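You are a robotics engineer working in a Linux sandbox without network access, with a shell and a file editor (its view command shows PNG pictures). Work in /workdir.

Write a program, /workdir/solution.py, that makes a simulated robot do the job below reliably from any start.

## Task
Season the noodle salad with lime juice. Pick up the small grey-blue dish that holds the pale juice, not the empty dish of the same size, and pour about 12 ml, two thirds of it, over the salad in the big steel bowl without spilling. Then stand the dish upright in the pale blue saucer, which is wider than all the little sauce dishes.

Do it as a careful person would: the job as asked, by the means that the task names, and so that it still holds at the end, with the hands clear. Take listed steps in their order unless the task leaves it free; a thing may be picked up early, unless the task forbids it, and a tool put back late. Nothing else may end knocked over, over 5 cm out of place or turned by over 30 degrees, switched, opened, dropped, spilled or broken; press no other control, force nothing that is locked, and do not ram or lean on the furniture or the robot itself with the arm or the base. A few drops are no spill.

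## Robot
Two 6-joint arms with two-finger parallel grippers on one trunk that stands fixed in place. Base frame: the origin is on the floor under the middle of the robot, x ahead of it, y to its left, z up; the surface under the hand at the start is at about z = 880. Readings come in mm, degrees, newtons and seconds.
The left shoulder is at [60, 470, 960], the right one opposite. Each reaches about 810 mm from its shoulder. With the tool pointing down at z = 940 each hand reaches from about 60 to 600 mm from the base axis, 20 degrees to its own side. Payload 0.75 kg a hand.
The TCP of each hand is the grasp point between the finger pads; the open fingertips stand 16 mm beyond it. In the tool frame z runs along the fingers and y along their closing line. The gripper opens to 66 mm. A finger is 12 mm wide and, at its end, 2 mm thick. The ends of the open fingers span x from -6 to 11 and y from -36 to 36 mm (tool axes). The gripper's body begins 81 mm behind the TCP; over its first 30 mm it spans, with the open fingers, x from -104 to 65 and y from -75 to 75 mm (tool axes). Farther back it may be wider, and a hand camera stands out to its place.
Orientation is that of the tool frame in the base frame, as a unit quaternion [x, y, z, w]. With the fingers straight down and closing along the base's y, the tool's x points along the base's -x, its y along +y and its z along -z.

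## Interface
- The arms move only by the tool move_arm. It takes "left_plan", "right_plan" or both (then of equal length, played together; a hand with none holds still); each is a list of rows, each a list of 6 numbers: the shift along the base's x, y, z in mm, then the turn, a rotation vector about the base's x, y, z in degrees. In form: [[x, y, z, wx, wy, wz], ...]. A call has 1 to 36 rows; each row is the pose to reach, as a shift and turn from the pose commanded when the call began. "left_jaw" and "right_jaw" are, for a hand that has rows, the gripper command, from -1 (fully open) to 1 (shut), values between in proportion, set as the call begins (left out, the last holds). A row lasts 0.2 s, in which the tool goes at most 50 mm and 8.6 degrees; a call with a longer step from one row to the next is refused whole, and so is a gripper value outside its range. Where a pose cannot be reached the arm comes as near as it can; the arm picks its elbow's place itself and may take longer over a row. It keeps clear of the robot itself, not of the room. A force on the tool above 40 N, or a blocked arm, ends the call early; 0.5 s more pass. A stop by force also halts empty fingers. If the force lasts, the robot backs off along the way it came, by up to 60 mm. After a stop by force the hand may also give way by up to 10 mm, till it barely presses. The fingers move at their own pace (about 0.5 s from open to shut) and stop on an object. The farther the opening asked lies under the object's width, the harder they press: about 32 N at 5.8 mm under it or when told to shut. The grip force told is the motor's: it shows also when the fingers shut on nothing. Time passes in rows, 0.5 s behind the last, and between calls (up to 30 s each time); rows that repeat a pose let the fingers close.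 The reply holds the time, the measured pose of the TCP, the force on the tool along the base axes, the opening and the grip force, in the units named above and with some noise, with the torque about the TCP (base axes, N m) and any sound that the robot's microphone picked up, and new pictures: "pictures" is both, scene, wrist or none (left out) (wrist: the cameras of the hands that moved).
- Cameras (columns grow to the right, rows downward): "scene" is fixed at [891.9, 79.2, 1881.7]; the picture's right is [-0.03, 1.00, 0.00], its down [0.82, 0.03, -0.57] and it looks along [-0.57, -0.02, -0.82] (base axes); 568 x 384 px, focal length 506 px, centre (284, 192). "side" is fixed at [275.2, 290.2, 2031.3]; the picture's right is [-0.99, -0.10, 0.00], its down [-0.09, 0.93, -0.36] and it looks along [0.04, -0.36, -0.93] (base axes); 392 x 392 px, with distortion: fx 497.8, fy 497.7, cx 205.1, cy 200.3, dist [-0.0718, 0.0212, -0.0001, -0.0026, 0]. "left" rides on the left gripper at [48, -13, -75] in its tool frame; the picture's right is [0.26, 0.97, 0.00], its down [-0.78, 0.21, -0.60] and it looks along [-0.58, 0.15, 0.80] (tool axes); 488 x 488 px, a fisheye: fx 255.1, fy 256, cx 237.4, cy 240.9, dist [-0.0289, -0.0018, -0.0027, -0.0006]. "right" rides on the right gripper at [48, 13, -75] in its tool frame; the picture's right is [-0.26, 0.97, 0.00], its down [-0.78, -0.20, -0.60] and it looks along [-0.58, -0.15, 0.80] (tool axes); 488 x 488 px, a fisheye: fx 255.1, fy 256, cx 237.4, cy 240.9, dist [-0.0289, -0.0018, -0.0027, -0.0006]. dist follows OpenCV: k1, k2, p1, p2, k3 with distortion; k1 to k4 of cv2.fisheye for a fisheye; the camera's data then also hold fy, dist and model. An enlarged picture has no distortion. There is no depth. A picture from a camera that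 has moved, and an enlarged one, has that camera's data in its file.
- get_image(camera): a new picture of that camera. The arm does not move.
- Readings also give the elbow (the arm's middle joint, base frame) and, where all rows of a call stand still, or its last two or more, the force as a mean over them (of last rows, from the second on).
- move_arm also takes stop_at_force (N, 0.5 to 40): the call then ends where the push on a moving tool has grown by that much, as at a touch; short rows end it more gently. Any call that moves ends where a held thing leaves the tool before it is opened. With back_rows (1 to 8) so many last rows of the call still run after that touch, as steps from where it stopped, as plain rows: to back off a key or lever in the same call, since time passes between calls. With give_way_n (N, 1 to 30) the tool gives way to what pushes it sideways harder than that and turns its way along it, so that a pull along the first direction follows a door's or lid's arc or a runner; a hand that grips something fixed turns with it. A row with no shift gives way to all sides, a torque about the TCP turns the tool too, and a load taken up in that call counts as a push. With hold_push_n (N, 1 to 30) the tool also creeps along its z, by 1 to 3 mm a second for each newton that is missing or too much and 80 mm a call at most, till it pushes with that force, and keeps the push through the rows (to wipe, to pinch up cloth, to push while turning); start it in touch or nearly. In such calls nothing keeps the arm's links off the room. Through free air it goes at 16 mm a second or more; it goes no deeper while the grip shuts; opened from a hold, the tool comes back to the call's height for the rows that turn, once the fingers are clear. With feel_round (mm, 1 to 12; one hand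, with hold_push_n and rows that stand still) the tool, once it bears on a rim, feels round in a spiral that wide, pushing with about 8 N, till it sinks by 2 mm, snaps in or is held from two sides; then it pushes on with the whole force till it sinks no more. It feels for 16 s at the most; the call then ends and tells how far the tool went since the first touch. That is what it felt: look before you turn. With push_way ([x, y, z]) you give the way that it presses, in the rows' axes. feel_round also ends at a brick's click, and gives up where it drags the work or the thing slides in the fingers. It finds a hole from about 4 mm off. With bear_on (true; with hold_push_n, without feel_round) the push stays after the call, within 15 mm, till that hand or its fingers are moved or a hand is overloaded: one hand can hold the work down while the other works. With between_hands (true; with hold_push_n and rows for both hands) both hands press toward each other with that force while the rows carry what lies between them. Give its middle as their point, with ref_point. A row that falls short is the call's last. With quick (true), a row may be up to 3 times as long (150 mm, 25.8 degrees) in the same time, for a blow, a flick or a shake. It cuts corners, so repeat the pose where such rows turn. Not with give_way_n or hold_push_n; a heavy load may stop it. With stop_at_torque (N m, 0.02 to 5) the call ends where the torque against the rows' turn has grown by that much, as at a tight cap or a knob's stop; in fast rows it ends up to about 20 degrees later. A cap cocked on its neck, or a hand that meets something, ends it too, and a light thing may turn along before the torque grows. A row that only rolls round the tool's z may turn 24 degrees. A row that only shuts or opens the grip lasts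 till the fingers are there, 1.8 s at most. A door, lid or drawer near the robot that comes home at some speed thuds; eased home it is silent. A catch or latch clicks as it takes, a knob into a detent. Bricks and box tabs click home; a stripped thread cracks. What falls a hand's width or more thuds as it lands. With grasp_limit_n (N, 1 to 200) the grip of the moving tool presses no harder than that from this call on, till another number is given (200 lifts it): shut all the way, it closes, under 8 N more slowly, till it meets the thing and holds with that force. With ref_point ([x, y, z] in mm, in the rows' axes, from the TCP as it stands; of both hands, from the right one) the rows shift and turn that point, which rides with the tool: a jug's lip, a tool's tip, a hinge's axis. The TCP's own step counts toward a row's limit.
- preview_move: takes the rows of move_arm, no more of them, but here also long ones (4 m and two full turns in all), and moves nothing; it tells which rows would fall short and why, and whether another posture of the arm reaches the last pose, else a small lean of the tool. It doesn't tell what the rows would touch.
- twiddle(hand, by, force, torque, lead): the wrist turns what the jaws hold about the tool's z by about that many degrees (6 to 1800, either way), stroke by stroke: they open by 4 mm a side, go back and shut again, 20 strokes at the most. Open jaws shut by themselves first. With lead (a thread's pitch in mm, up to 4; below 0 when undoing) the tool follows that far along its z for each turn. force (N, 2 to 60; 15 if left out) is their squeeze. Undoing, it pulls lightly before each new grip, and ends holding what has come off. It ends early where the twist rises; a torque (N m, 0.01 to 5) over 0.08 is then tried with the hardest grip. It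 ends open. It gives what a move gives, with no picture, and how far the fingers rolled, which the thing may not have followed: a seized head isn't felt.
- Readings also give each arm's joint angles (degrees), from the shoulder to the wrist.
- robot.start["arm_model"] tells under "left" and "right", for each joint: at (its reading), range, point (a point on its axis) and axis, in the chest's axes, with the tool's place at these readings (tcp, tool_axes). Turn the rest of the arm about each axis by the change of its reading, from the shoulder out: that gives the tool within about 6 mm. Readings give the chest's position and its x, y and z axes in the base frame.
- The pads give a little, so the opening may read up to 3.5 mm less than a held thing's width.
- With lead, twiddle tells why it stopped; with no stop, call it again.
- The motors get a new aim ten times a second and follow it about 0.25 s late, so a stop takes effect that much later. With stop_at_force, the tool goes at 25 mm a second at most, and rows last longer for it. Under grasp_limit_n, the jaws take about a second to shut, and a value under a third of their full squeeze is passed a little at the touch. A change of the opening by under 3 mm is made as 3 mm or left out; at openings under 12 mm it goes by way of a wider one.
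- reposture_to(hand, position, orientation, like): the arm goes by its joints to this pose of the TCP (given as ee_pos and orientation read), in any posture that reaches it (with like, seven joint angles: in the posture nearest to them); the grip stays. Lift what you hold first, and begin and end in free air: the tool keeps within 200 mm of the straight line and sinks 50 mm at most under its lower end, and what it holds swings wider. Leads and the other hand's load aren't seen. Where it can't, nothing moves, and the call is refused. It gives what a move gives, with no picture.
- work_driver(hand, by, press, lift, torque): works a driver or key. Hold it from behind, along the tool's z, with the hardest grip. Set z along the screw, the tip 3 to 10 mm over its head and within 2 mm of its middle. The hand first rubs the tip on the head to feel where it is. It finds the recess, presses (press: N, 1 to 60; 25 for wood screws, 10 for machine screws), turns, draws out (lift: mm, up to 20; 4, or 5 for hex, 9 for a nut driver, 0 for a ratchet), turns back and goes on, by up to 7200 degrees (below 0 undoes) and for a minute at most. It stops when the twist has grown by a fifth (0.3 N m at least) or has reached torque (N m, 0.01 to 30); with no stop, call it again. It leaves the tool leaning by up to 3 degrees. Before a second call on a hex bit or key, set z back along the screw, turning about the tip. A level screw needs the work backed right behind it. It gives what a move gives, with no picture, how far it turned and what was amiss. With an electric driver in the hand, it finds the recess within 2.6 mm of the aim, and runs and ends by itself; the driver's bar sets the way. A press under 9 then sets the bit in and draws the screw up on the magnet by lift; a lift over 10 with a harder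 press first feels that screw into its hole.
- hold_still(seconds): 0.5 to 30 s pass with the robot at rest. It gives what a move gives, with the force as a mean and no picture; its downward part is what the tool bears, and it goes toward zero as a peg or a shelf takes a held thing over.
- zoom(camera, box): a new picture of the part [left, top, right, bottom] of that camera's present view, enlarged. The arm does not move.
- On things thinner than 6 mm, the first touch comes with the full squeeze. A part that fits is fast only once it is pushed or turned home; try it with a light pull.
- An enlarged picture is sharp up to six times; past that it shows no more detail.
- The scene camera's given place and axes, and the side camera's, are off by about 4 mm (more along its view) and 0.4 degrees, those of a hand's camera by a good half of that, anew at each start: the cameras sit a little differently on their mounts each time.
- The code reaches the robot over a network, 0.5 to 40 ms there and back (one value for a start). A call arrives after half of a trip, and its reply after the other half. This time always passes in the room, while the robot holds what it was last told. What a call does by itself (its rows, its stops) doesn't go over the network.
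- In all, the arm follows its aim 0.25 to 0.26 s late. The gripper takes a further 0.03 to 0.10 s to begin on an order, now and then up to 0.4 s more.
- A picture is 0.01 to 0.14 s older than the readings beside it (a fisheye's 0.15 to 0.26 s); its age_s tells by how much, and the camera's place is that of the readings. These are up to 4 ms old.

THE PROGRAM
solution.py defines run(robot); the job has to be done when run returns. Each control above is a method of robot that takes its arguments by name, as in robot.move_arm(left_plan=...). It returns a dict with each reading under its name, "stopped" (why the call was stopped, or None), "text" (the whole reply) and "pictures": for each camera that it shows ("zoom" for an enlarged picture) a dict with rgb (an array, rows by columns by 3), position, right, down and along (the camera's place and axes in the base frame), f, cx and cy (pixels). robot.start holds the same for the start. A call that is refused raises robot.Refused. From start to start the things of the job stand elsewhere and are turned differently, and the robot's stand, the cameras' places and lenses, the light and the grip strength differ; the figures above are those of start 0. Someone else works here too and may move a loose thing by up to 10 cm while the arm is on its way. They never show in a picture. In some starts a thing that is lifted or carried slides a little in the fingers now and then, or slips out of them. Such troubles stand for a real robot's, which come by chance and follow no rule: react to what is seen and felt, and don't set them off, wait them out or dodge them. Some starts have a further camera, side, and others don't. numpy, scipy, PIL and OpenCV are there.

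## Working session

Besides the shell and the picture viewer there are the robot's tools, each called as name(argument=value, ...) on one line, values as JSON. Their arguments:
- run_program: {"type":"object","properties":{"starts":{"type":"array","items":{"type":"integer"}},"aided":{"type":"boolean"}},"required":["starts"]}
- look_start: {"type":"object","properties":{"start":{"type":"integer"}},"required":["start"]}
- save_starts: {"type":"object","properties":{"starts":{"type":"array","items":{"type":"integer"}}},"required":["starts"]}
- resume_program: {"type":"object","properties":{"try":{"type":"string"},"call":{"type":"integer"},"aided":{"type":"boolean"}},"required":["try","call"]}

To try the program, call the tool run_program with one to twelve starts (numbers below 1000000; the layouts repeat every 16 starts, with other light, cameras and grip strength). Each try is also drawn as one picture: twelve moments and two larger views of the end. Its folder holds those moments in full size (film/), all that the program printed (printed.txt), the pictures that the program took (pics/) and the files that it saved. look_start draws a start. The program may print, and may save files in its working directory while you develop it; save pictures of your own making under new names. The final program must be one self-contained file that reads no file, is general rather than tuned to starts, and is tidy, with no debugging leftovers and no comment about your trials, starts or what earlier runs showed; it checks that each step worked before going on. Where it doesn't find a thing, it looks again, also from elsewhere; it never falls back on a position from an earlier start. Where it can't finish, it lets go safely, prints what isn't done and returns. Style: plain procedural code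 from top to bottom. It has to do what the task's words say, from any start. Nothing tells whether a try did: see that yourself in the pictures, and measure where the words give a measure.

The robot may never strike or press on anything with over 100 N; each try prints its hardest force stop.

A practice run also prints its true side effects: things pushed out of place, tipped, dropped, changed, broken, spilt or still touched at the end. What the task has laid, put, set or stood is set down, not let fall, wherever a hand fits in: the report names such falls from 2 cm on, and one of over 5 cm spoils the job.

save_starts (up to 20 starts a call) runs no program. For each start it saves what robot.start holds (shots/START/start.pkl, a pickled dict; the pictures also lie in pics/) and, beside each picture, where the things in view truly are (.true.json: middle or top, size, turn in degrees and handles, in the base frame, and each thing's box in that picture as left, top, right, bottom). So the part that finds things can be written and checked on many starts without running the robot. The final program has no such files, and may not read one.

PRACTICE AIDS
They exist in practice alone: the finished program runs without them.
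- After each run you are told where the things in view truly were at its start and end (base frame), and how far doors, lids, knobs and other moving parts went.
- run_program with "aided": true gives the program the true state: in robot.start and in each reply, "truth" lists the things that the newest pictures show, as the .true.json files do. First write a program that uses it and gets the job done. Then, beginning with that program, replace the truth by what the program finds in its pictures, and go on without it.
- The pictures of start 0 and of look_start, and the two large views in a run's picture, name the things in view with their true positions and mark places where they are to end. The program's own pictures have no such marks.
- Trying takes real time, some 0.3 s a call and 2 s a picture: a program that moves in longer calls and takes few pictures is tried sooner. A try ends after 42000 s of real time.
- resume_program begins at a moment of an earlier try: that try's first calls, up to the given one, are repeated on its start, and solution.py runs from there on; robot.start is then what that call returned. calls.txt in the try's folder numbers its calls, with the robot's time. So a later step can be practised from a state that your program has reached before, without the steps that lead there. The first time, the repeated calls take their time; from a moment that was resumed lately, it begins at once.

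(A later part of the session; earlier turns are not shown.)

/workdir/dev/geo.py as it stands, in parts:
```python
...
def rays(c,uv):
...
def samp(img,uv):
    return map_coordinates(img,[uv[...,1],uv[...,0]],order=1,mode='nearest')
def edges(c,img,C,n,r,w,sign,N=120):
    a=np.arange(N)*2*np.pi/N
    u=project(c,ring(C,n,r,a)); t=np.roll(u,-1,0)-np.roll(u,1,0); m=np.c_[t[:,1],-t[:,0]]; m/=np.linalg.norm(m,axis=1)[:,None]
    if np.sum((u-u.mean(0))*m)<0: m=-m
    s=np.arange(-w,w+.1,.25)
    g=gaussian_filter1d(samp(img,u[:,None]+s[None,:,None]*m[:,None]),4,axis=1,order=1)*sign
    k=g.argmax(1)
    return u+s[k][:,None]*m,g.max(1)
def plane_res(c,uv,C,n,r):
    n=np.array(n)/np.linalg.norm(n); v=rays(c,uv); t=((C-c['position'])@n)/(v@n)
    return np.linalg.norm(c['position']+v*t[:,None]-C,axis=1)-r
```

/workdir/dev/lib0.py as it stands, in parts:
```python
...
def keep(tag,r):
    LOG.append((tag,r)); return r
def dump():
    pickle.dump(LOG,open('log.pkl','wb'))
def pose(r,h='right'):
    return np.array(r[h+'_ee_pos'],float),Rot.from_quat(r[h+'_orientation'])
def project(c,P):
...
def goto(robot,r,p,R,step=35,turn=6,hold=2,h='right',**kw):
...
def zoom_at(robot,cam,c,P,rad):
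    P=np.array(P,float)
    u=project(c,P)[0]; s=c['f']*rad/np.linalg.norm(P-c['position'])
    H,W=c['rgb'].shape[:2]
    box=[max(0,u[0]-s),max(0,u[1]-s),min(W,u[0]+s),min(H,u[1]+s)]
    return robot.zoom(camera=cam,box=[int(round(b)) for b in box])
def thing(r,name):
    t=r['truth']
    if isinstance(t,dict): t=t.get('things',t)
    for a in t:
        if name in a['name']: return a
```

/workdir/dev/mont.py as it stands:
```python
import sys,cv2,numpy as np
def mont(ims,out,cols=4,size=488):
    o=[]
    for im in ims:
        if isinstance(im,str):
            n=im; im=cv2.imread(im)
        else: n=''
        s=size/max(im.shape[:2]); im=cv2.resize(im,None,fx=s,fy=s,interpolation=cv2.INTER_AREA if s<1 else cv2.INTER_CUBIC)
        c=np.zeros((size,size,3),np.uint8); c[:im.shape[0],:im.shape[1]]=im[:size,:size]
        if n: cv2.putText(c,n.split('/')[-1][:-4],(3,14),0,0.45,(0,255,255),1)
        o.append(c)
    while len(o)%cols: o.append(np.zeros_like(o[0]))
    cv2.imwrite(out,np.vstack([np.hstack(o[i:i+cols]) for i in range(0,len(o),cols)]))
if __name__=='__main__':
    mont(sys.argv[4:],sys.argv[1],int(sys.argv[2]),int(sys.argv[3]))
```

View /workdir/dev/m.png

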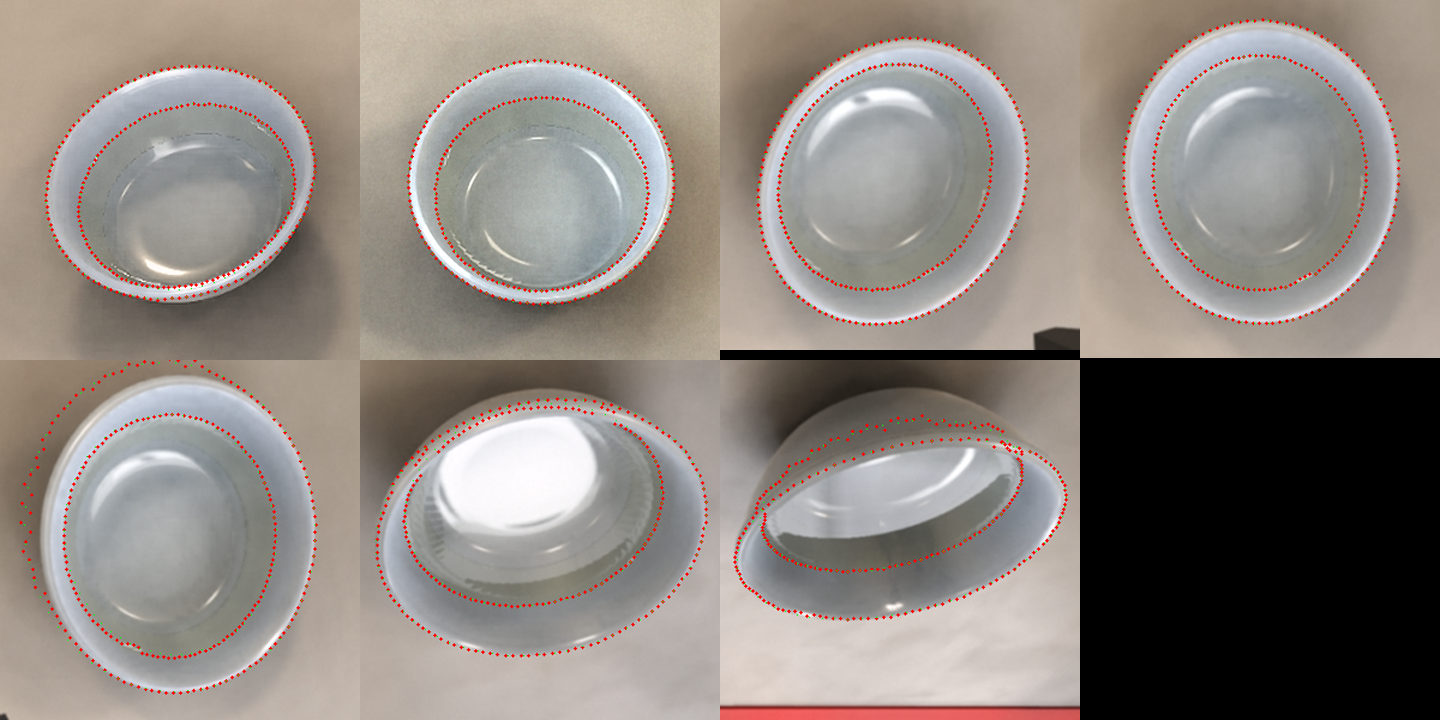

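```bash
cd /workdir
sed -n '/^from scipy.opt/,$p' dev/geo.py > dev/geo_body.py
cat > dev/e2.py <<'E'
def fit_dish(c,C=None,n=None):
    f=cv2.GaussianBlur(c['rgb'].astype(np.float32),(0,0),1)+1
    br=np.log(f[...,2]/f[...,0]); bg=np.log(f[...,2]/f[...,1]); dark=cv2.dilate((f.max(2)<75).astype(np.uint8),np.ones((13,13))).astype(np.float32)
    ws=(10,6,4,3)
    if C is None:
        m=((br>np.percentile(br,50)+0.12)&(dark==0)).astype(np.uint8); _,lab,st,ce=cv2.connectedComponentsWithStats(cv2.morphologyEx(m,cv2.MORPH_CLOSE,np.ones((15,15))))
        k=1+st[1:,4].argmax(); u=st[k,:2]+st[k,2:4]/2
        v=rays(c,u)[0]; C=c['position']+v*(906-c['position'][2])/v[2]; n=np.array([0,0,1.]); ws=(20,10,6,4)
    else: ws=(20,12,6,4,3)
    for w in ws:
        e,g=edges(c,br,C,n,33,w,-1); ok=samp(dark,e)<.1; e=e[ok]
        s=least_squares(lambda p:np.r_[plane_res(c,e,p[:3],[p[3],p[4],1],33),(p[3:]-n[:2]/n[2])*(100 if w>10 else 0)],np.r_[C,n[:2]/n[2]],loss='cauchy',f_scale=.2 if w<10 else .6); C=s.x[:3]; n=np.r_[s.x[3:],1]
    n=n/np.linalg.norm(n)
    print('dish',C.round(1),np.degrees(n[:2]).round(1),len(e),np.median(abs(s.fun)).round(2))
    return C,n
def pinch_pose(C,n,e,al,s,back=0):
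    e=e-n*(e@n); e/=np.linalg.norm(e); al=np.radians(al)
    z=-np.cos(al)*n-np.sin(al)*e; y=-np.cos(al)*e+np.sin(al)*n
    return C+31.4*e+z*(s-16-back),Rot.from_matrix(np.c_[np.cross(y,z),y,z])
def tr(r):
    t=thing(r,'lime juice'); print('   truth',t and {k:t[k] for k in('centre','tilt','yaw','foot_top_z')},r['right_grip_width'],r['right_grip_force']); return t
def run(robot):
    r=keep('start',robot.start)
    D=np.array(thing(r,'lime juice')['centre']); B=np.array(thing(r,'steel')['centre'])
    z=keep('z0',zoom_at(robot,'right',r['pictures']['right'],D+[10,-25,0],60))
    C,n=fit_dish(z['pictures']['zoom'])
    C=D+[0,0,13]
    e=np.r_[(D-B)[:2],0]; e/=np.linalg.norm(e)
    for back,jaw in ((90,1),(45,1),(25,0.35)):
        p,R=pinch_pose(C,n,e,25,9,back)
        r=keep('m',goto(robot,r,p,R,right_jaw=jaw))
        r=keep('m',goto(robot,r,p,R,pictures='wrist'))
        z=keep('zv',zoom_at(robot,'right',r['pictures']['right'],C,50))
        if back==90: C,n=fit_dish(z['pictures']['zoom'])
        else: C,n=fit_dish(z['pictures']['zoom'],C,n)
    for back in (10,0,0):
        p,R=pinch_pose(C,n,e,25,9,back)
        r=keep('m',goto(robot,r,p,R,step=8))
    r=keep('m',robot.move_arm(right_plan=[[0]*6]*2,pictures='both'))
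    z=keep('zv',zoom_at(robot,'right',r['pictures']['right'],C,50)); fit_dish(z['pictures']['zoom'],C,n)
    keep('zs',zoom_at(robot,'scene',r['pictures']['scene'],C,60))
    r=keep('m',robot.move_arm(right_plan=[[0]*6]*6,right_jaw=1,grasp_limit_n=30,pictures='both')); tr(r)
    z=keep('zv',zoom_at(robot,'right',r['pictures']['right'],C,50)); fit_dish(z['pictures']['zoom'],C,n)
    keep('zs',zoom_at(robot,'scene',r['pictures']['scene'],C,60))
    p,R=pose(r)
    r=keep('m',goto(robot,r,p+[0,0,120],R,step=15,pictures='both')); tr(r)
    C=C+pose(r)[0]-p
    z=keep('zv',zoom_at(robot,'right',r['pictures']['right'],C,50)); fit_dish(z['pictures']['zoom'],C,n)
    keep('zs',zoom_at(robot,'scene',r['pictures']['scene'],C,60))
    dump()
E
cat dev/lib0.py dev/geo_body.py dev/e2.py > solution.py
```

```text
(no output)
```

run_program(starts=[0], aided=true)

```text
start 0: the program ran to its end; ended at 19 s after 22 calls; force stops 0; side effects: spilled 4 ml or g; something was spilt; picture: runs/003_start0/film.png
truly, at the start (base frame, mm): grey-blue dish of lime juice middle [340.0, -212.0, 893.0], turned 140.0 degrees; big steel salad bowl middle [360.0, 20.0, 929.0], turned -90.0 degrees; saucer top [555.0, -269.0, 884.0], turned -90.0 degrees; slice of tomato middle [307.0, -58.0, 926.0], turned -90.0 degrees; crumb of minced pork middle [372.0, -62.0, 914.0], turned -87.0 degrees; crumb of minced pork middle [361.0, -57.0, 911.0], turned -86.0 degrees; strip of chilli middle [369.0, -59.0, 909.0], turned -73.0 degrees; crumb of minced pork middle [352.0, -54.0, 910.0], turned -90.0 degrees; slice of tomato middle [313.0, -32.0, 914.0], turned -92.0 degrees; strip of chilli middle [285.0, -26.0, 918.0], turned -78.0 degrees; pinch of chopped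 herbs middle [328.0, -43.0, 903.0], turned -90.0 degrees; pinch of chopped herbs middle [366.0, -46.0, 903.0], turned -90.0 degrees; crumb of minced pork middle [382.0, -43.0, 911.0], turned -90.0 degrees; slice of tomato middle [335.0, -21.0, 917.0], turned -91.0 degrees; pinch of chopped herbs middle [304.0, -24.0, 903.0], turned -90.0 degrees; pinch of chopped herbs middle [345.0, -20.0, 903.0], turned -91.0 degrees
truly, at the end (base frame, mm): grey-blue dish of lime juice middle [328.0, -236.0, 893.0], turned 147.0 degrees; big steel salad bowl middle [360.0, 20.0, 929.0], turned -90.0 degrees; saucer top [555.0, -269.0, 884.0], turned -90.0 degrees; slice of tomato middle [307.0, -58.0, 926.0], turned -90.0 degrees; crumb of minced pork middle [372.0, -62.0, 914.0], turned -87.0 degrees; strip of chilli middle [369.0, -59.0, 909.0], turned -73.0 degrees; crumb of minced pork middle [361.0, -57.0, 911.0], turned -86.0 degrees; crumb of minced pork middle [352.0, -54.0, 910.0], turned -90.0 degrees; pinch of chopped herbs middle [366.0, -46.0, 903.0], turned -90.0 degrees; pinch of chopped herbs middle [328.0, -43.0, 903.0], turned -90.0 degrees; crumb of minced pork middle [382.0, -43.0, 911.0], turned -90.0 degrees; slice of tomato middle [313.0, -32.0, 914.0], turned -92.0 degrees; strip of chilli middle [285.0, -26.0, 918.0], turned -78.0 degrees; pinch of chopped herbs middle [402.0, -38.0, 903.0], turned -90.0 degrees; slice of tomato middle [335.0, -21.0, 917.0], turned -91.0 degrees; pinch of chopped herbs middle [345.0, -20.0, 903.0], turned -91.0 degrees
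dish [ 353.7 -239.8  906.3] [-2.9  4. ] 120 0.04
goto [ 329.1 -277.8  998.3] err [-1.1 -2.4  3.6] [ 0.2 -0.5 -0.3] F [1.3, 1.3, 5.8] w 0.0 None t 2.8
goto [ 329.1 -277.8  998.3] err [-0.6 -1.1 -1.2] [0. 0. 0.] F [-1.8, -2.4, 4.4] w 0.0 None t 4.0
dish [ 337.8 -223.3  898.2] [-1.6  3.7] 120 0.03
goto [ 331.8 -273.3  948.5] err [1.  2.1 1.4] [ 0.  -0.1  0. ] F [1.1, -1.0, 7.3] w 0.0 None t 5.6
goto [ 331.8 -273.3  948.5] err [-0.8  0.9 -1.7] [-0.1  0.1  0.3] F [3.2, 2.0, 6.1] w 0.0 None t 6.7
dish [ 335.6 -217.8  898.2] [-1.5  3.4] 105 0.06
goto [ 331.  -260.8  929.7] err [ 0.2 -2.1  1.5] [-0.1 -0.1  0. ] F [2.2, -0.4, 7.4] w 21.1 None t 7.9
goto [ 331.  -260.8  929.7] err [-0.1 -0.1 -0.4] [-0.1  0.   0. ] F [1.0, -1.8, 5.6] w 21.1 None t 9.1
dish [ 335.1 -215.7  898.7] [-1.4  3.1] 84 0.05
goto [ 331.3 -253.2  916.1] err [1.  0.8 1.1] [-0.1  0.1 -0.1] F [2.4, -0.6, 7.1] w 21.1 None t 10.7
goto [ 331.9 -249.5  906.8] err [-0.6 -0.6  0.2] [ 0.2 -0.3 -0.1] F [2.9, -0.5, 7.4] w 21.1 None t 12.2
goto [ 331.9 -249.5  906.8] err [-1.6  0.2 -2.2] [-0.   0.2 -0. ] F [-3.9, -3.9, 2.4] w 21.1 None t 13.4
dish [ 334.9 -212.8  899.9] [-1.4  3.3] 75 0.08
   truth {'centre': [337.0, -214.0, 895.0], 'tilt': 4, 'yaw': 146.0, 'foot_top_z': [878.0, 912.0]} 3.4 31.9
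dish [ 331.4 -214.3  900.2] [-5.9  0.7] 74 0.05
goto [ 330.8 -246.5 1026.6] err [ -1.   -3.  -47.8] [-1.5  1.6  0.6] F [5.0, 1.6, 3.0] w 0.0 stopped in row 8 (right hand): the held thing left the tool; the commanded pose is now the measured one t 19.2
   truth {'centre': [328.0, -236.0, 893.0], 'tilt': 0, 'yaw': 147.0, 'foot_top_z': [880.0, 907.0]} 0.0 25.2
dish [ 334.4 -212.4  956.7] [-3.9  2.8] 78 0.29
```

```bash
cd /workdir; python3 dev/mont.py dev/m.png 5 360 $(ls runs/003_start0/pics/*zoom*.png | tail -9) $(ls runs/003_start0/pics/*right.png | tail -3 | head -1)
```

```text
(no output)
```

View /workdir/dev/m.png

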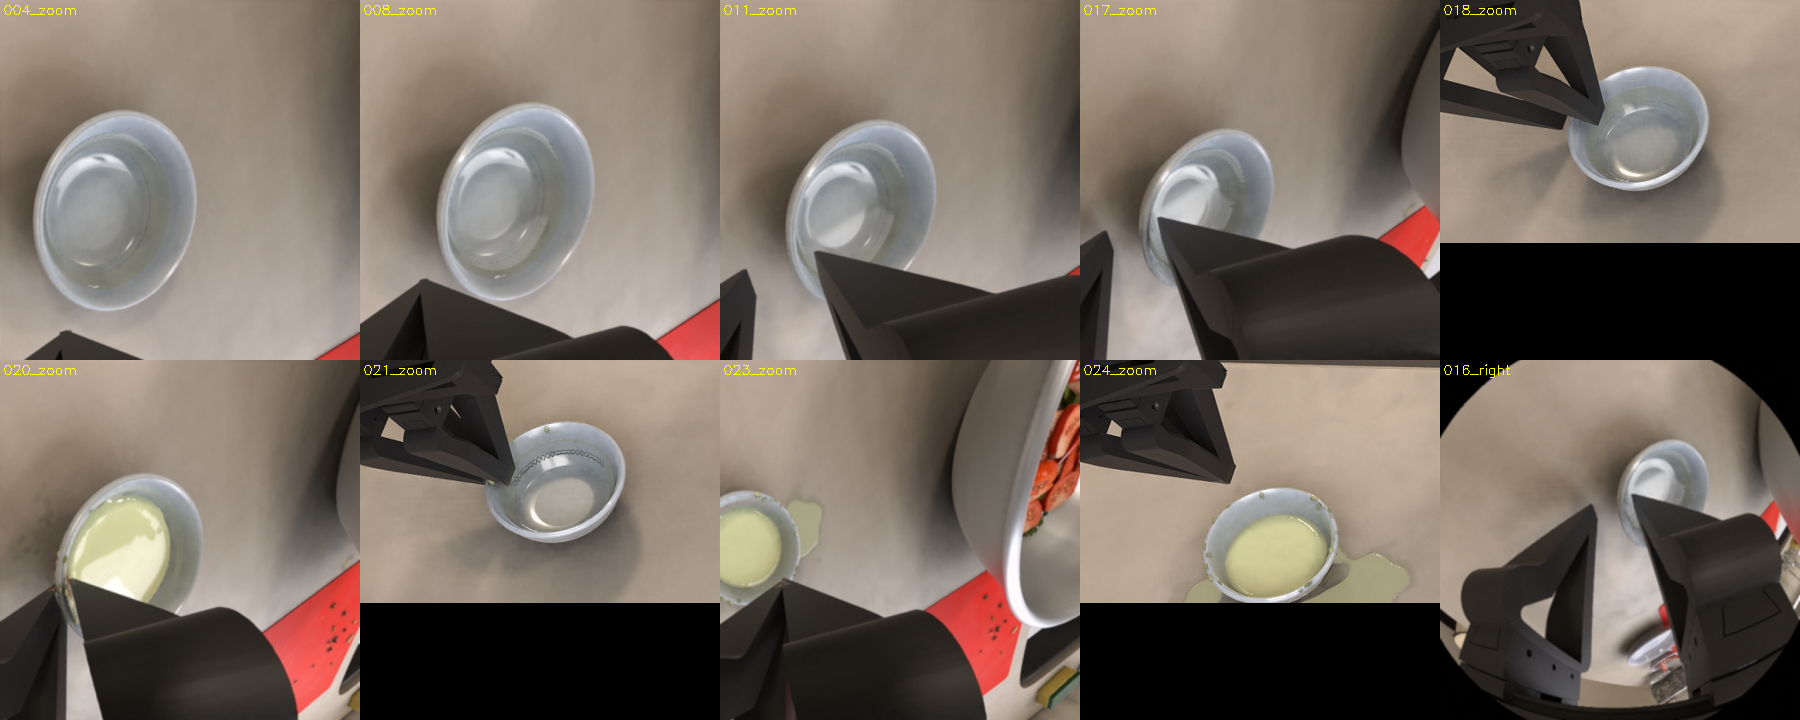

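```bash
cd /workdir; ls runs/003_start0/film; python3 - <<'E'
import sys; sys.path.insert(0,'dev')
from mont import *
p='runs/003_start0/pics/'
o=[cv2.imread(p+'017_zoom.png')[150:450,0:300],cv2.imread(p+'020_zoom.png')[130:430,0:300],cv2.imread(p+'023_zoom.png')[150:450,0:300],cv2.imread(p+'018_zoom.png')[30:330,130:430],cv2.imread(p+'021_zoom.png')[30:330,130:430],cv2.imread(p+'024_zoom.png')[60:360,130:430]]
o=[(255*(i/255.)**0.7).astype(np.uint8) for i in o]
mont(o,'dev/m.png',3,560)
E
```

```text
00_0s.png
01_6s.png
02_6s.png
03_11s.png
04_11s.png
05_14s.png
06_14s.png
07_16s.png
08_16s.png
09_19s.png
10_19s.png
11_19s.png
```

View /workdir/dev/m.png

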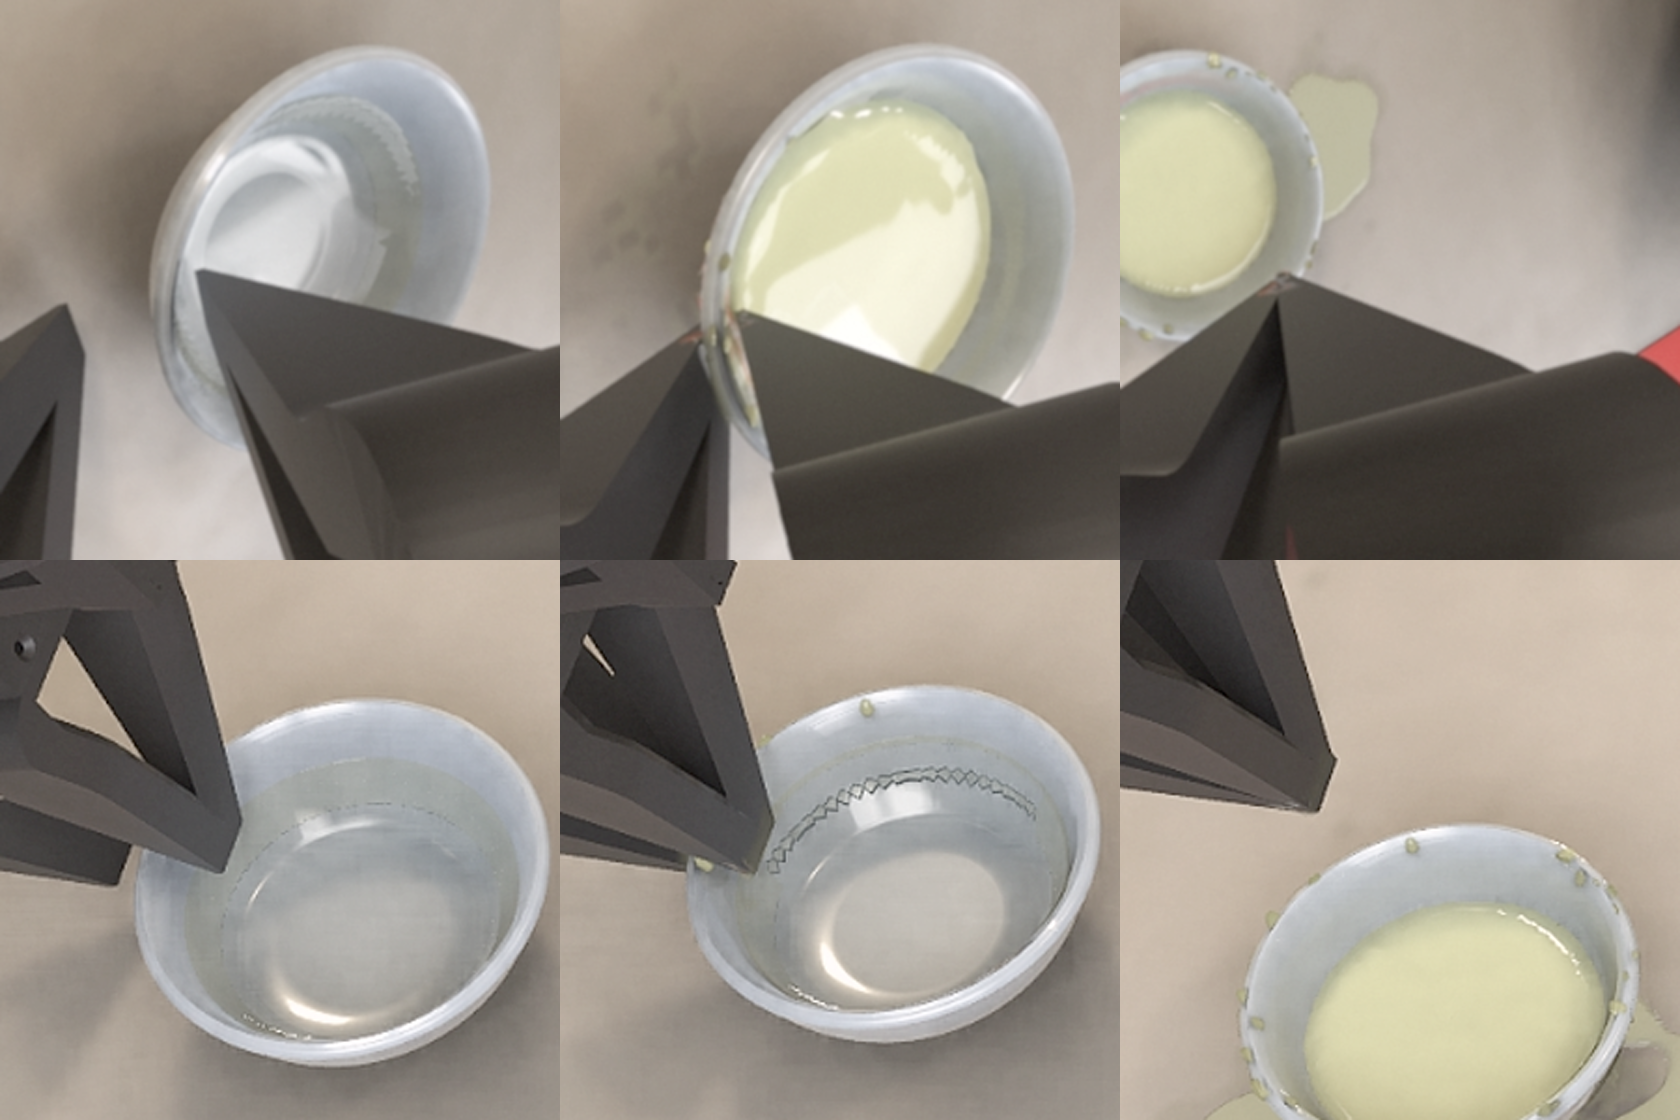

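```bash
cd /workdir/dev; cat > v3.py <<'E'
from geo import *
L=pickle.load(open('/workdir/runs/003_start0/log.pkl','rb'))
def toolcam(c,r):
    p,R=pose(r); d=dict(c); d['position']=R.inv().apply(c['position']-p)
    for k in('right','down','along'): d[k]=R.inv().apply(c[k])
    return d
Z=[];last=None
for tag,r in L:
    if 'right_ee_pos' in r and 'zoom' not in r['pictures']: last=r
    if tag=='zv': Z.append((toolcam(r['pictures']['zoom'],last),last))
print(list(L[-1][1].keys()))
o=[]
for c,r in (Z[0],Z[3],Z[4]):
    print(c['position'].round(1),c['along'].round(3),c['f'],r['right_grip_width'])
    im=(255*(c['rgb'][...,::-1]/255.)**0.6).astype(np.uint8); im=cv2.resize(im,None,fx=3,fy=3,interpolation=cv2.INTER_CUBIC)
    w=r['right_grip_width']/2
    for y in (-w,w):
        for x in (-6,6):
            for z in (16,12,8,4,0,-8,-16):
                u=project(c,[x,y,z])[0]*3+1; cv2.circle(im,tuple(u.astype(int)),4 if z in(16,0) else 2,(0,0,255) if x>0 else (255,0,0),-1)
    u=(project(c,[0,0,8])[0]*3).astype(int); im=cv2.copyMakeBorder(im,400,400,400,400,0); o.append(im[u[1]+100:u[1]+700,u[0]+100:u[0]+700])
mont(o,'m.png',3,600)
E
python3 v3.py
```

```text
['stopped', 'text', '7.11 times; it has an f, cx and cy of its own', 'truth', 'pictures']
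[ 47.5  12.5 -75.1] [-0.577 -0.153  0.802] 668.4 0.0
[ 47.3  12.1 -75.5] [-0.576 -0.153  0.803] 326.7 21.1
[ 47.8  12.3 -75.1] [-0.577 -0.152  0.803] 342.2 3.4
```

View /workdir/dev/m.png

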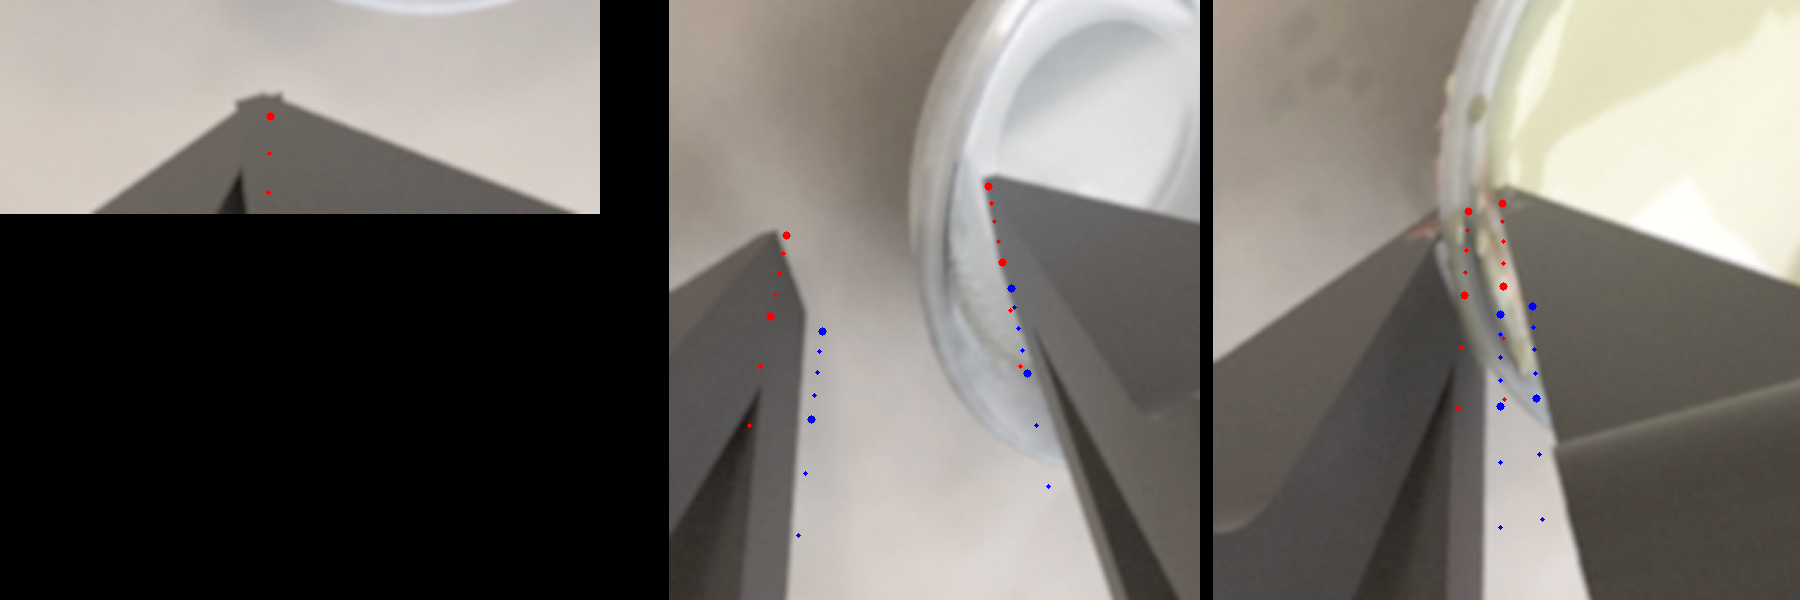

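```bash
cd /workdir
cat runs/003_start0/calls.txt | tr '\n' ';'
sed -n '1,/^def run/p' dev/e2.py | head -n -1 > dev/e2f.py
cat > dev/e3.py <<'E'
def look(robot,r,C,n,cams=('scene',)):
    z=keep('zv',zoom_at(robot,'right',r['pictures']['right'],C,50)); C,n=fit_dish(z['pictures']['zoom'],C,n)
    p,R=pose(r); print('   in tool',R.inv().apply(C-p).round(1),R.inv().apply(n).round(3))
    for cam in cams: keep('zs',zoom_at(robot,cam,r['pictures'][cam],C+[0,0,0],55))
    return C,n
def run(robot):
    r=robot.start; C=np.array([334.9,-212.8,899.9]); n=np.array([-.024,.057,1]); n/=np.linalg.norm(n)
    e=np.array([-20,-232,0.]); e/=np.linalg.norm(e)
    p,R=pinch_pose(C,n,e,25,15,0)
    r=keep('m',goto(robot,r,p,R,step=8))
    r=keep('m',goto(robot,r,p,R,step=8,pictures='both'))
    C,n=look(robot,r,C,n)
    for f in (3,7,15,30):
        r=keep('m',robot.move_arm(right_plan=[[0]*6]*6,right_jaw=1,grasp_limit_n=f,pictures='both')); tr(r)
        C,n=look(robot,r,C,n)
    for dz in (12,12,30,60):
        p,R=pose(r)
        r=keep('m',goto(robot,r,p+[0,0,dz],R,step=6,pictures='both')); tr(r)
        C=C+pose(r)[0]-p
        C,n=look(robot,r,C,n)
    dump()
E
cat dev/lib0.py dev/geo_body.py dev/e2f.py dev/e3.py > solution.py
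```

```text
1 0.1 s zoom;2 2.8 s move_arm;3 4.0 s move_arm;4 4.0 s zoom;5 5.6 s move_arm;6 6.7 s move_arm;7 6.7 s zoom;8 7.9 s move_arm;9 9.1 s move_arm;10 9.1 s zoom;11 10.7 s move_arm;12 12.2 s move_arm;13 13.4 s move_arm;14 14.3 s move_arm;15 14.4 s zoom;16 14.5 s zoom;17 16.4 s move_arm;18 16.4 s zoom;19 16.5 s zoom;20 19.2 s move_arm;21 19.2 s zoom;22 19.4 s zoom;
```

resume_program(try="003_start0", call=13, aided=true)

```text
start 0: the program ran to its end; ended at 35 s after 28 calls; force stops 0; side effects: lime dish is still touched; picture: runs/004_start0/film.png
truly, at the start (base frame, mm): grey-blue dish of lime juice middle [340.0, -212.0, 893.0], turned 140.0 degrees; big steel salad bowl middle [360.0, 20.0, 929.0], turned -90.0 degrees; saucer top [555.0, -269.0, 884.0], turned -90.0 degrees; slice of tomato middle [307.0, -58.0, 926.0], turned -90.0 degrees; crumb of minced pork middle [372.0, -62.0, 914.0], turned -87.0 degrees; crumb of minced pork middle [361.0, -57.0, 911.0], turned -86.0 degrees; strip of chilli middle [369.0, -59.0, 909.0], turned -73.0 degrees; crumb of minced pork middle [352.0, -54.0, 910.0], turned -90.0 degrees; slice of tomato middle [313.0, -32.0, 914.0], turned -92.0 degrees; strip of chilli middle [285.0, -26.0, 918.0], turned -78.0 degrees; pinch of chopped herbs middle [328.0, -43.0, 903.0], turned -90.0 degrees; pinch of chopped herbs middle [366.0, -46.0, 903.0], turned -90.0 degrees; crumb of minced pork middle [382.0, -43.0, 911.0], turned -90.0 degrees; slice of tomato middle [335.0, -21.0, 917.0], turned -91.0 degrees; pinch of chopped herbs middle [304.0, -24.0, 903.0], turned -90.0 degrees; pinch of chopped herbs middle [345.0, -20.0, 903.0], turned -91.0 degrees
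truly, at the end (base frame, mm): grey-blue dish of lime juice middle [336.0, -208.0, 994.0], turned 147.0 degrees; big steel salad bowl middle [360.0, 20.0, 929.0], turned -90.0 degrees; saucer top [555.0, -269.0, 884.0], turned -90.0 degrees; slice of tomato middle [307.0, -58.0, 926.0], turned -90.0 degrees; crumb of minced pork middle [372.0, -62.0, 914.0], turned -87.0 degrees; strip of chilli middle [369.0, -59.0, 909.0], turned -73.0 degrees; crumb of minced pork middle [361.0, -57.0, 911.0], turned -86.0 degrees; crumb of minced pork middle [352.0, -54.0, 910.0], turned -90.0 degrees; pinch of chopped herbs middle [366.0, -46.0, 903.0], turned -90.0 degrees; pinch of chopped herbs middle [328.0, -43.0, 903.0], turned -90.0 degrees; crumb of minced pork middle [382.0, -43.0, 911.0], turned -90.0 degrees; slice of tomato middle [313.0, -32.0, 914.0], turned -92.0 degrees; pinch of chopped herbs middle [402.0, -38.0, 903.0], turned -90.0 degrees; strip of chilli middle [285.0, -26.0, 918.0], turned -78.0 degrees; slice of tomato middle [335.0, -21.0, 917.0], turned -91.0 degrees; pinch of chopped herbs middle [345.0, -20.0, 903.0], turned -91.0 degrees
goto [ 332.1 -244.4  902.5] err [-3.3 -1.5 -2.9] [-0.1  0.6  0.1] F [-9.2, -7.3, 1.7] w 21.1 None t 14.7
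goto [ 332.1 -244.4  902.5] err [ 0.   0.7 -0.5] [-0.1  0.   0.1] F [-10.3, -6.9, 1.0] w 21.1 None t 15.8
dish [ 334.9 -212.5  900. ] [-1.6  3. ] 88 0.11
   in tool [-0.1 28.4 13.5] [ 0.003  0.416 -0.909]
   truth {'centre': [338.0, -212.0, 894.0], 'tilt': 2, 'yaw': 146.0, 'foot_top_z': [879.0, 909.0]} 3.9 4.7
dish [ 332.7 -212.5  900. ] [-3.1  3. ] 73 0.04
   in tool [ 3.3 26.4 14.2] [ 0.028  0.42  -0.907]
   truth {'centre': [338.0, -212.0, 894.0], 'tilt': 2, 'yaw': 146.0, 'foot_top_z': [879.0, 909.0]} 3.6 4.7
dish [ 333.  -212.4  900.1] [-3.1  3.2] 73 0.06
   in tool [ 3.3 26.4 14.3] [ 0.028  0.423 -0.906]
   truth {'centre': [339.0, -212.0, 894.0], 'tilt': 2, 'yaw': 146.0, 'foot_top_z': [879.0, 908.0]} 3.4 14.8
dish [ 333.5 -212.7  899.9] [-2.8  3.1] 71 0.02
   in tool [ 3.3 26.3 14. ] [ 0.021  0.417 -0.909]
   truth {'centre': [339.0, -212.0, 894.0], 'tilt': 2, 'yaw': 146.0, 'foot_top_z': [879.0, 909.0]} 3.1 32.1
dish [ 334.  -212.4  899.9] [-2.7  3.2] 71 0.01
   in tool [ 3.  26.4 14.2] [ 0.019  0.419 -0.908]
goto [ 334.3 -242.3  915.4] err [-1.9 -1.6 -9.7] [-0.5  1.3  0.2] F [-2.1, -1.2, -8.9] w 3.1 None t 26.0
   truth {'centre': [336.0, -213.0, 896.0], 'tilt': 2, 'yaw': 146.0, 'foot_top_z': [881.0, 911.0]} 3.1 32.4
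dish [ 331.7 -214.   902. ] [-1.4  4.1] 71 0.01
   in tool [ 3.2 26.4 14.1] [ 0.02   0.424 -0.906]
goto [ 332.4 -243.9  917.7] err [-0.3 -0.1 -2.1] [-0.2  0.4 -0.2] F [-0.8, -0.4, -10.7] w 3.1 None t 27.7
   truth {'centre': [335.0, -213.0, 906.0], 'tilt': 2, 'yaw': 146.0, 'foot_top_z': [891.0, 921.0]} 3.1 32.0
dish [ 331.3 -214.2  912.3] [-1.   4.5] 71 0.06
   in tool [ 3.3 26.5 13.6] [ 0.019  0.427 -0.904]
goto [ 332.1 -244.   945.6] err [ 0.4  0.3 -0.4] [0. 0. 0.] F [-0.2, 0.7, -11.1] w 3.1 None t 30.4
   truth {'centre': [335.0, -211.0, 934.0], 'tilt': 2, 'yaw': 146.0, 'foot_top_z': [919.0, 949.0]} 3.1 32.2
dish [ 332.9 -212.8  941.6] [1.4 8.1] 72 0.13
   in tool [ 2.3 27.5 14.3] [-0.018  0.486 -0.874]
goto [ 332.5 -243.7 1005.2] err [ 3.5  1.5 -0.5] [-0.1  0.  -0.1] F [1.1, -0.2, -10.7] w 3.1 None t 34.5
   truth {'centre': [336.0, -208.0, 994.0], 'tilt': 2, 'yaw': 147.0, 'foot_top_z': [979.0, 1008.0]} 3.1 32.0
dish [ 336.  -211.4 1001.5] [1.6 8.9] 59 0.15
   in tool [ 2.7 27.6 13.8] [-0.019  0.498 -0.867]
```

```bash
cd /workdir; python3 dev/mont.py dev/m.png 6 320 $(ls runs/004_start0/pics/*zoom*.png | tail -18)
```

```text
(no output)
```

View /workdir/dev/m.png

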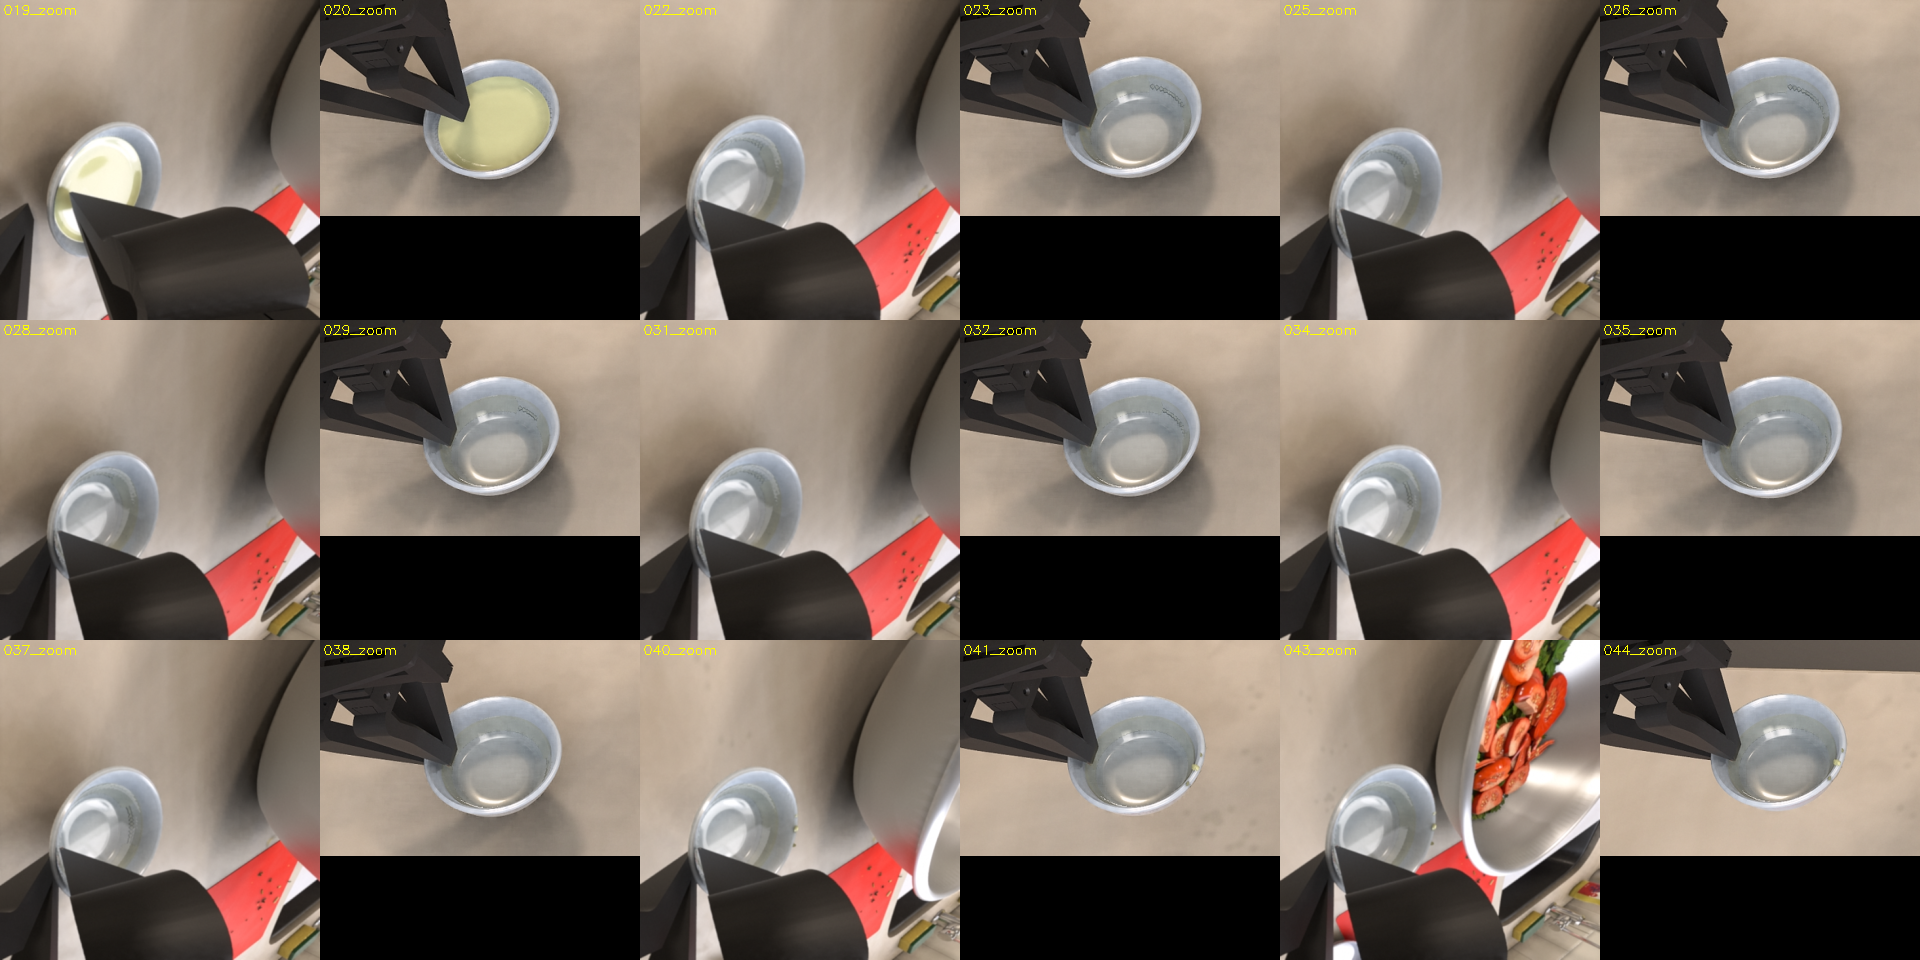

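```bash
cd /workdir
tail -3 runs/004_start0/calls.txt
cat > dev/e4.py <<'E'
def run(robot):
    r=robot.start; Ct=np.array([3.2,26.4,14.1]); nt=np.array([.02,.42,-.907]); nt/=np.linalg.norm(nt)
    B=np.array([360,20,0.]); e=np.array([60,-470,0])-B; e/=np.linalg.norm(e)
    up=np.array([-.028,.055,1]); up/=np.linalg.norm(up)
    def frame(n,e):
        e=e-n*(e@n); e/=np.linalg.norm(e); return Rot.from_matrix(np.c_[e,np.cross(n,e),n])
    Ft=frame(nt,-Ct*[0,1,0]); Fw=frame(up,e); R0=Fw*Ft.inv()
    d=R0.apply([1,0,0]); d-=up*(d@up); d/=np.linalg.norm(d)
    Lt=Ct+31.5*R0.inv().apply(d); L=B+35*e+[0,0,1000]
    p,R=pose(r)
    r=keep('m',goto(robot,r,p+[0,0,25],R,step=8))
    r=keep('m',goto(robot,r,L+[0,0,25]-R0.apply(Lt),R0,step=12,turn=2))
    r=keep('m',goto(robot,r,L-R0.apply(Lt),R0,step=6,turn=2))
    def tilt(r,a,hold):
        R=Rot.from_rotvec(np.cross(up,d)*np.radians(a))*R0
        r=keep('t%d'%a,goto(robot,r,L-R.apply(Lt),R,step=6,turn=2,hold=hold,pictures='both')); tr(r)
        p,R=pose(r); C=p+R.apply(Ct)
        keep('zv',zoom_at(robot,'right',r['pictures']['right'],C,44))
        keep('zs',zoom_at(robot,'side',robot.side,C+[0,0,-5],60))
        return r
    robot.side=keep('side',robot.get_image(camera='side'))['pictures']['side']
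    for a in (0,12,18,0,24,0,30,0,36,0,42,0,50,0):
        r=tilt(r,a,12)
    dump()
E
sed -i 's/robot\.side/SIDE[0]/g; s/^def run/SIDE=[0]\ndef run/' dev/e4.py
cat dev/lib0.py dev/geo_body.py dev/e2f.py dev/e4.py > solution.py
```

```text
39 34.5 s move_arm
40 34.6 s zoom
41 34.6 s zoom
```

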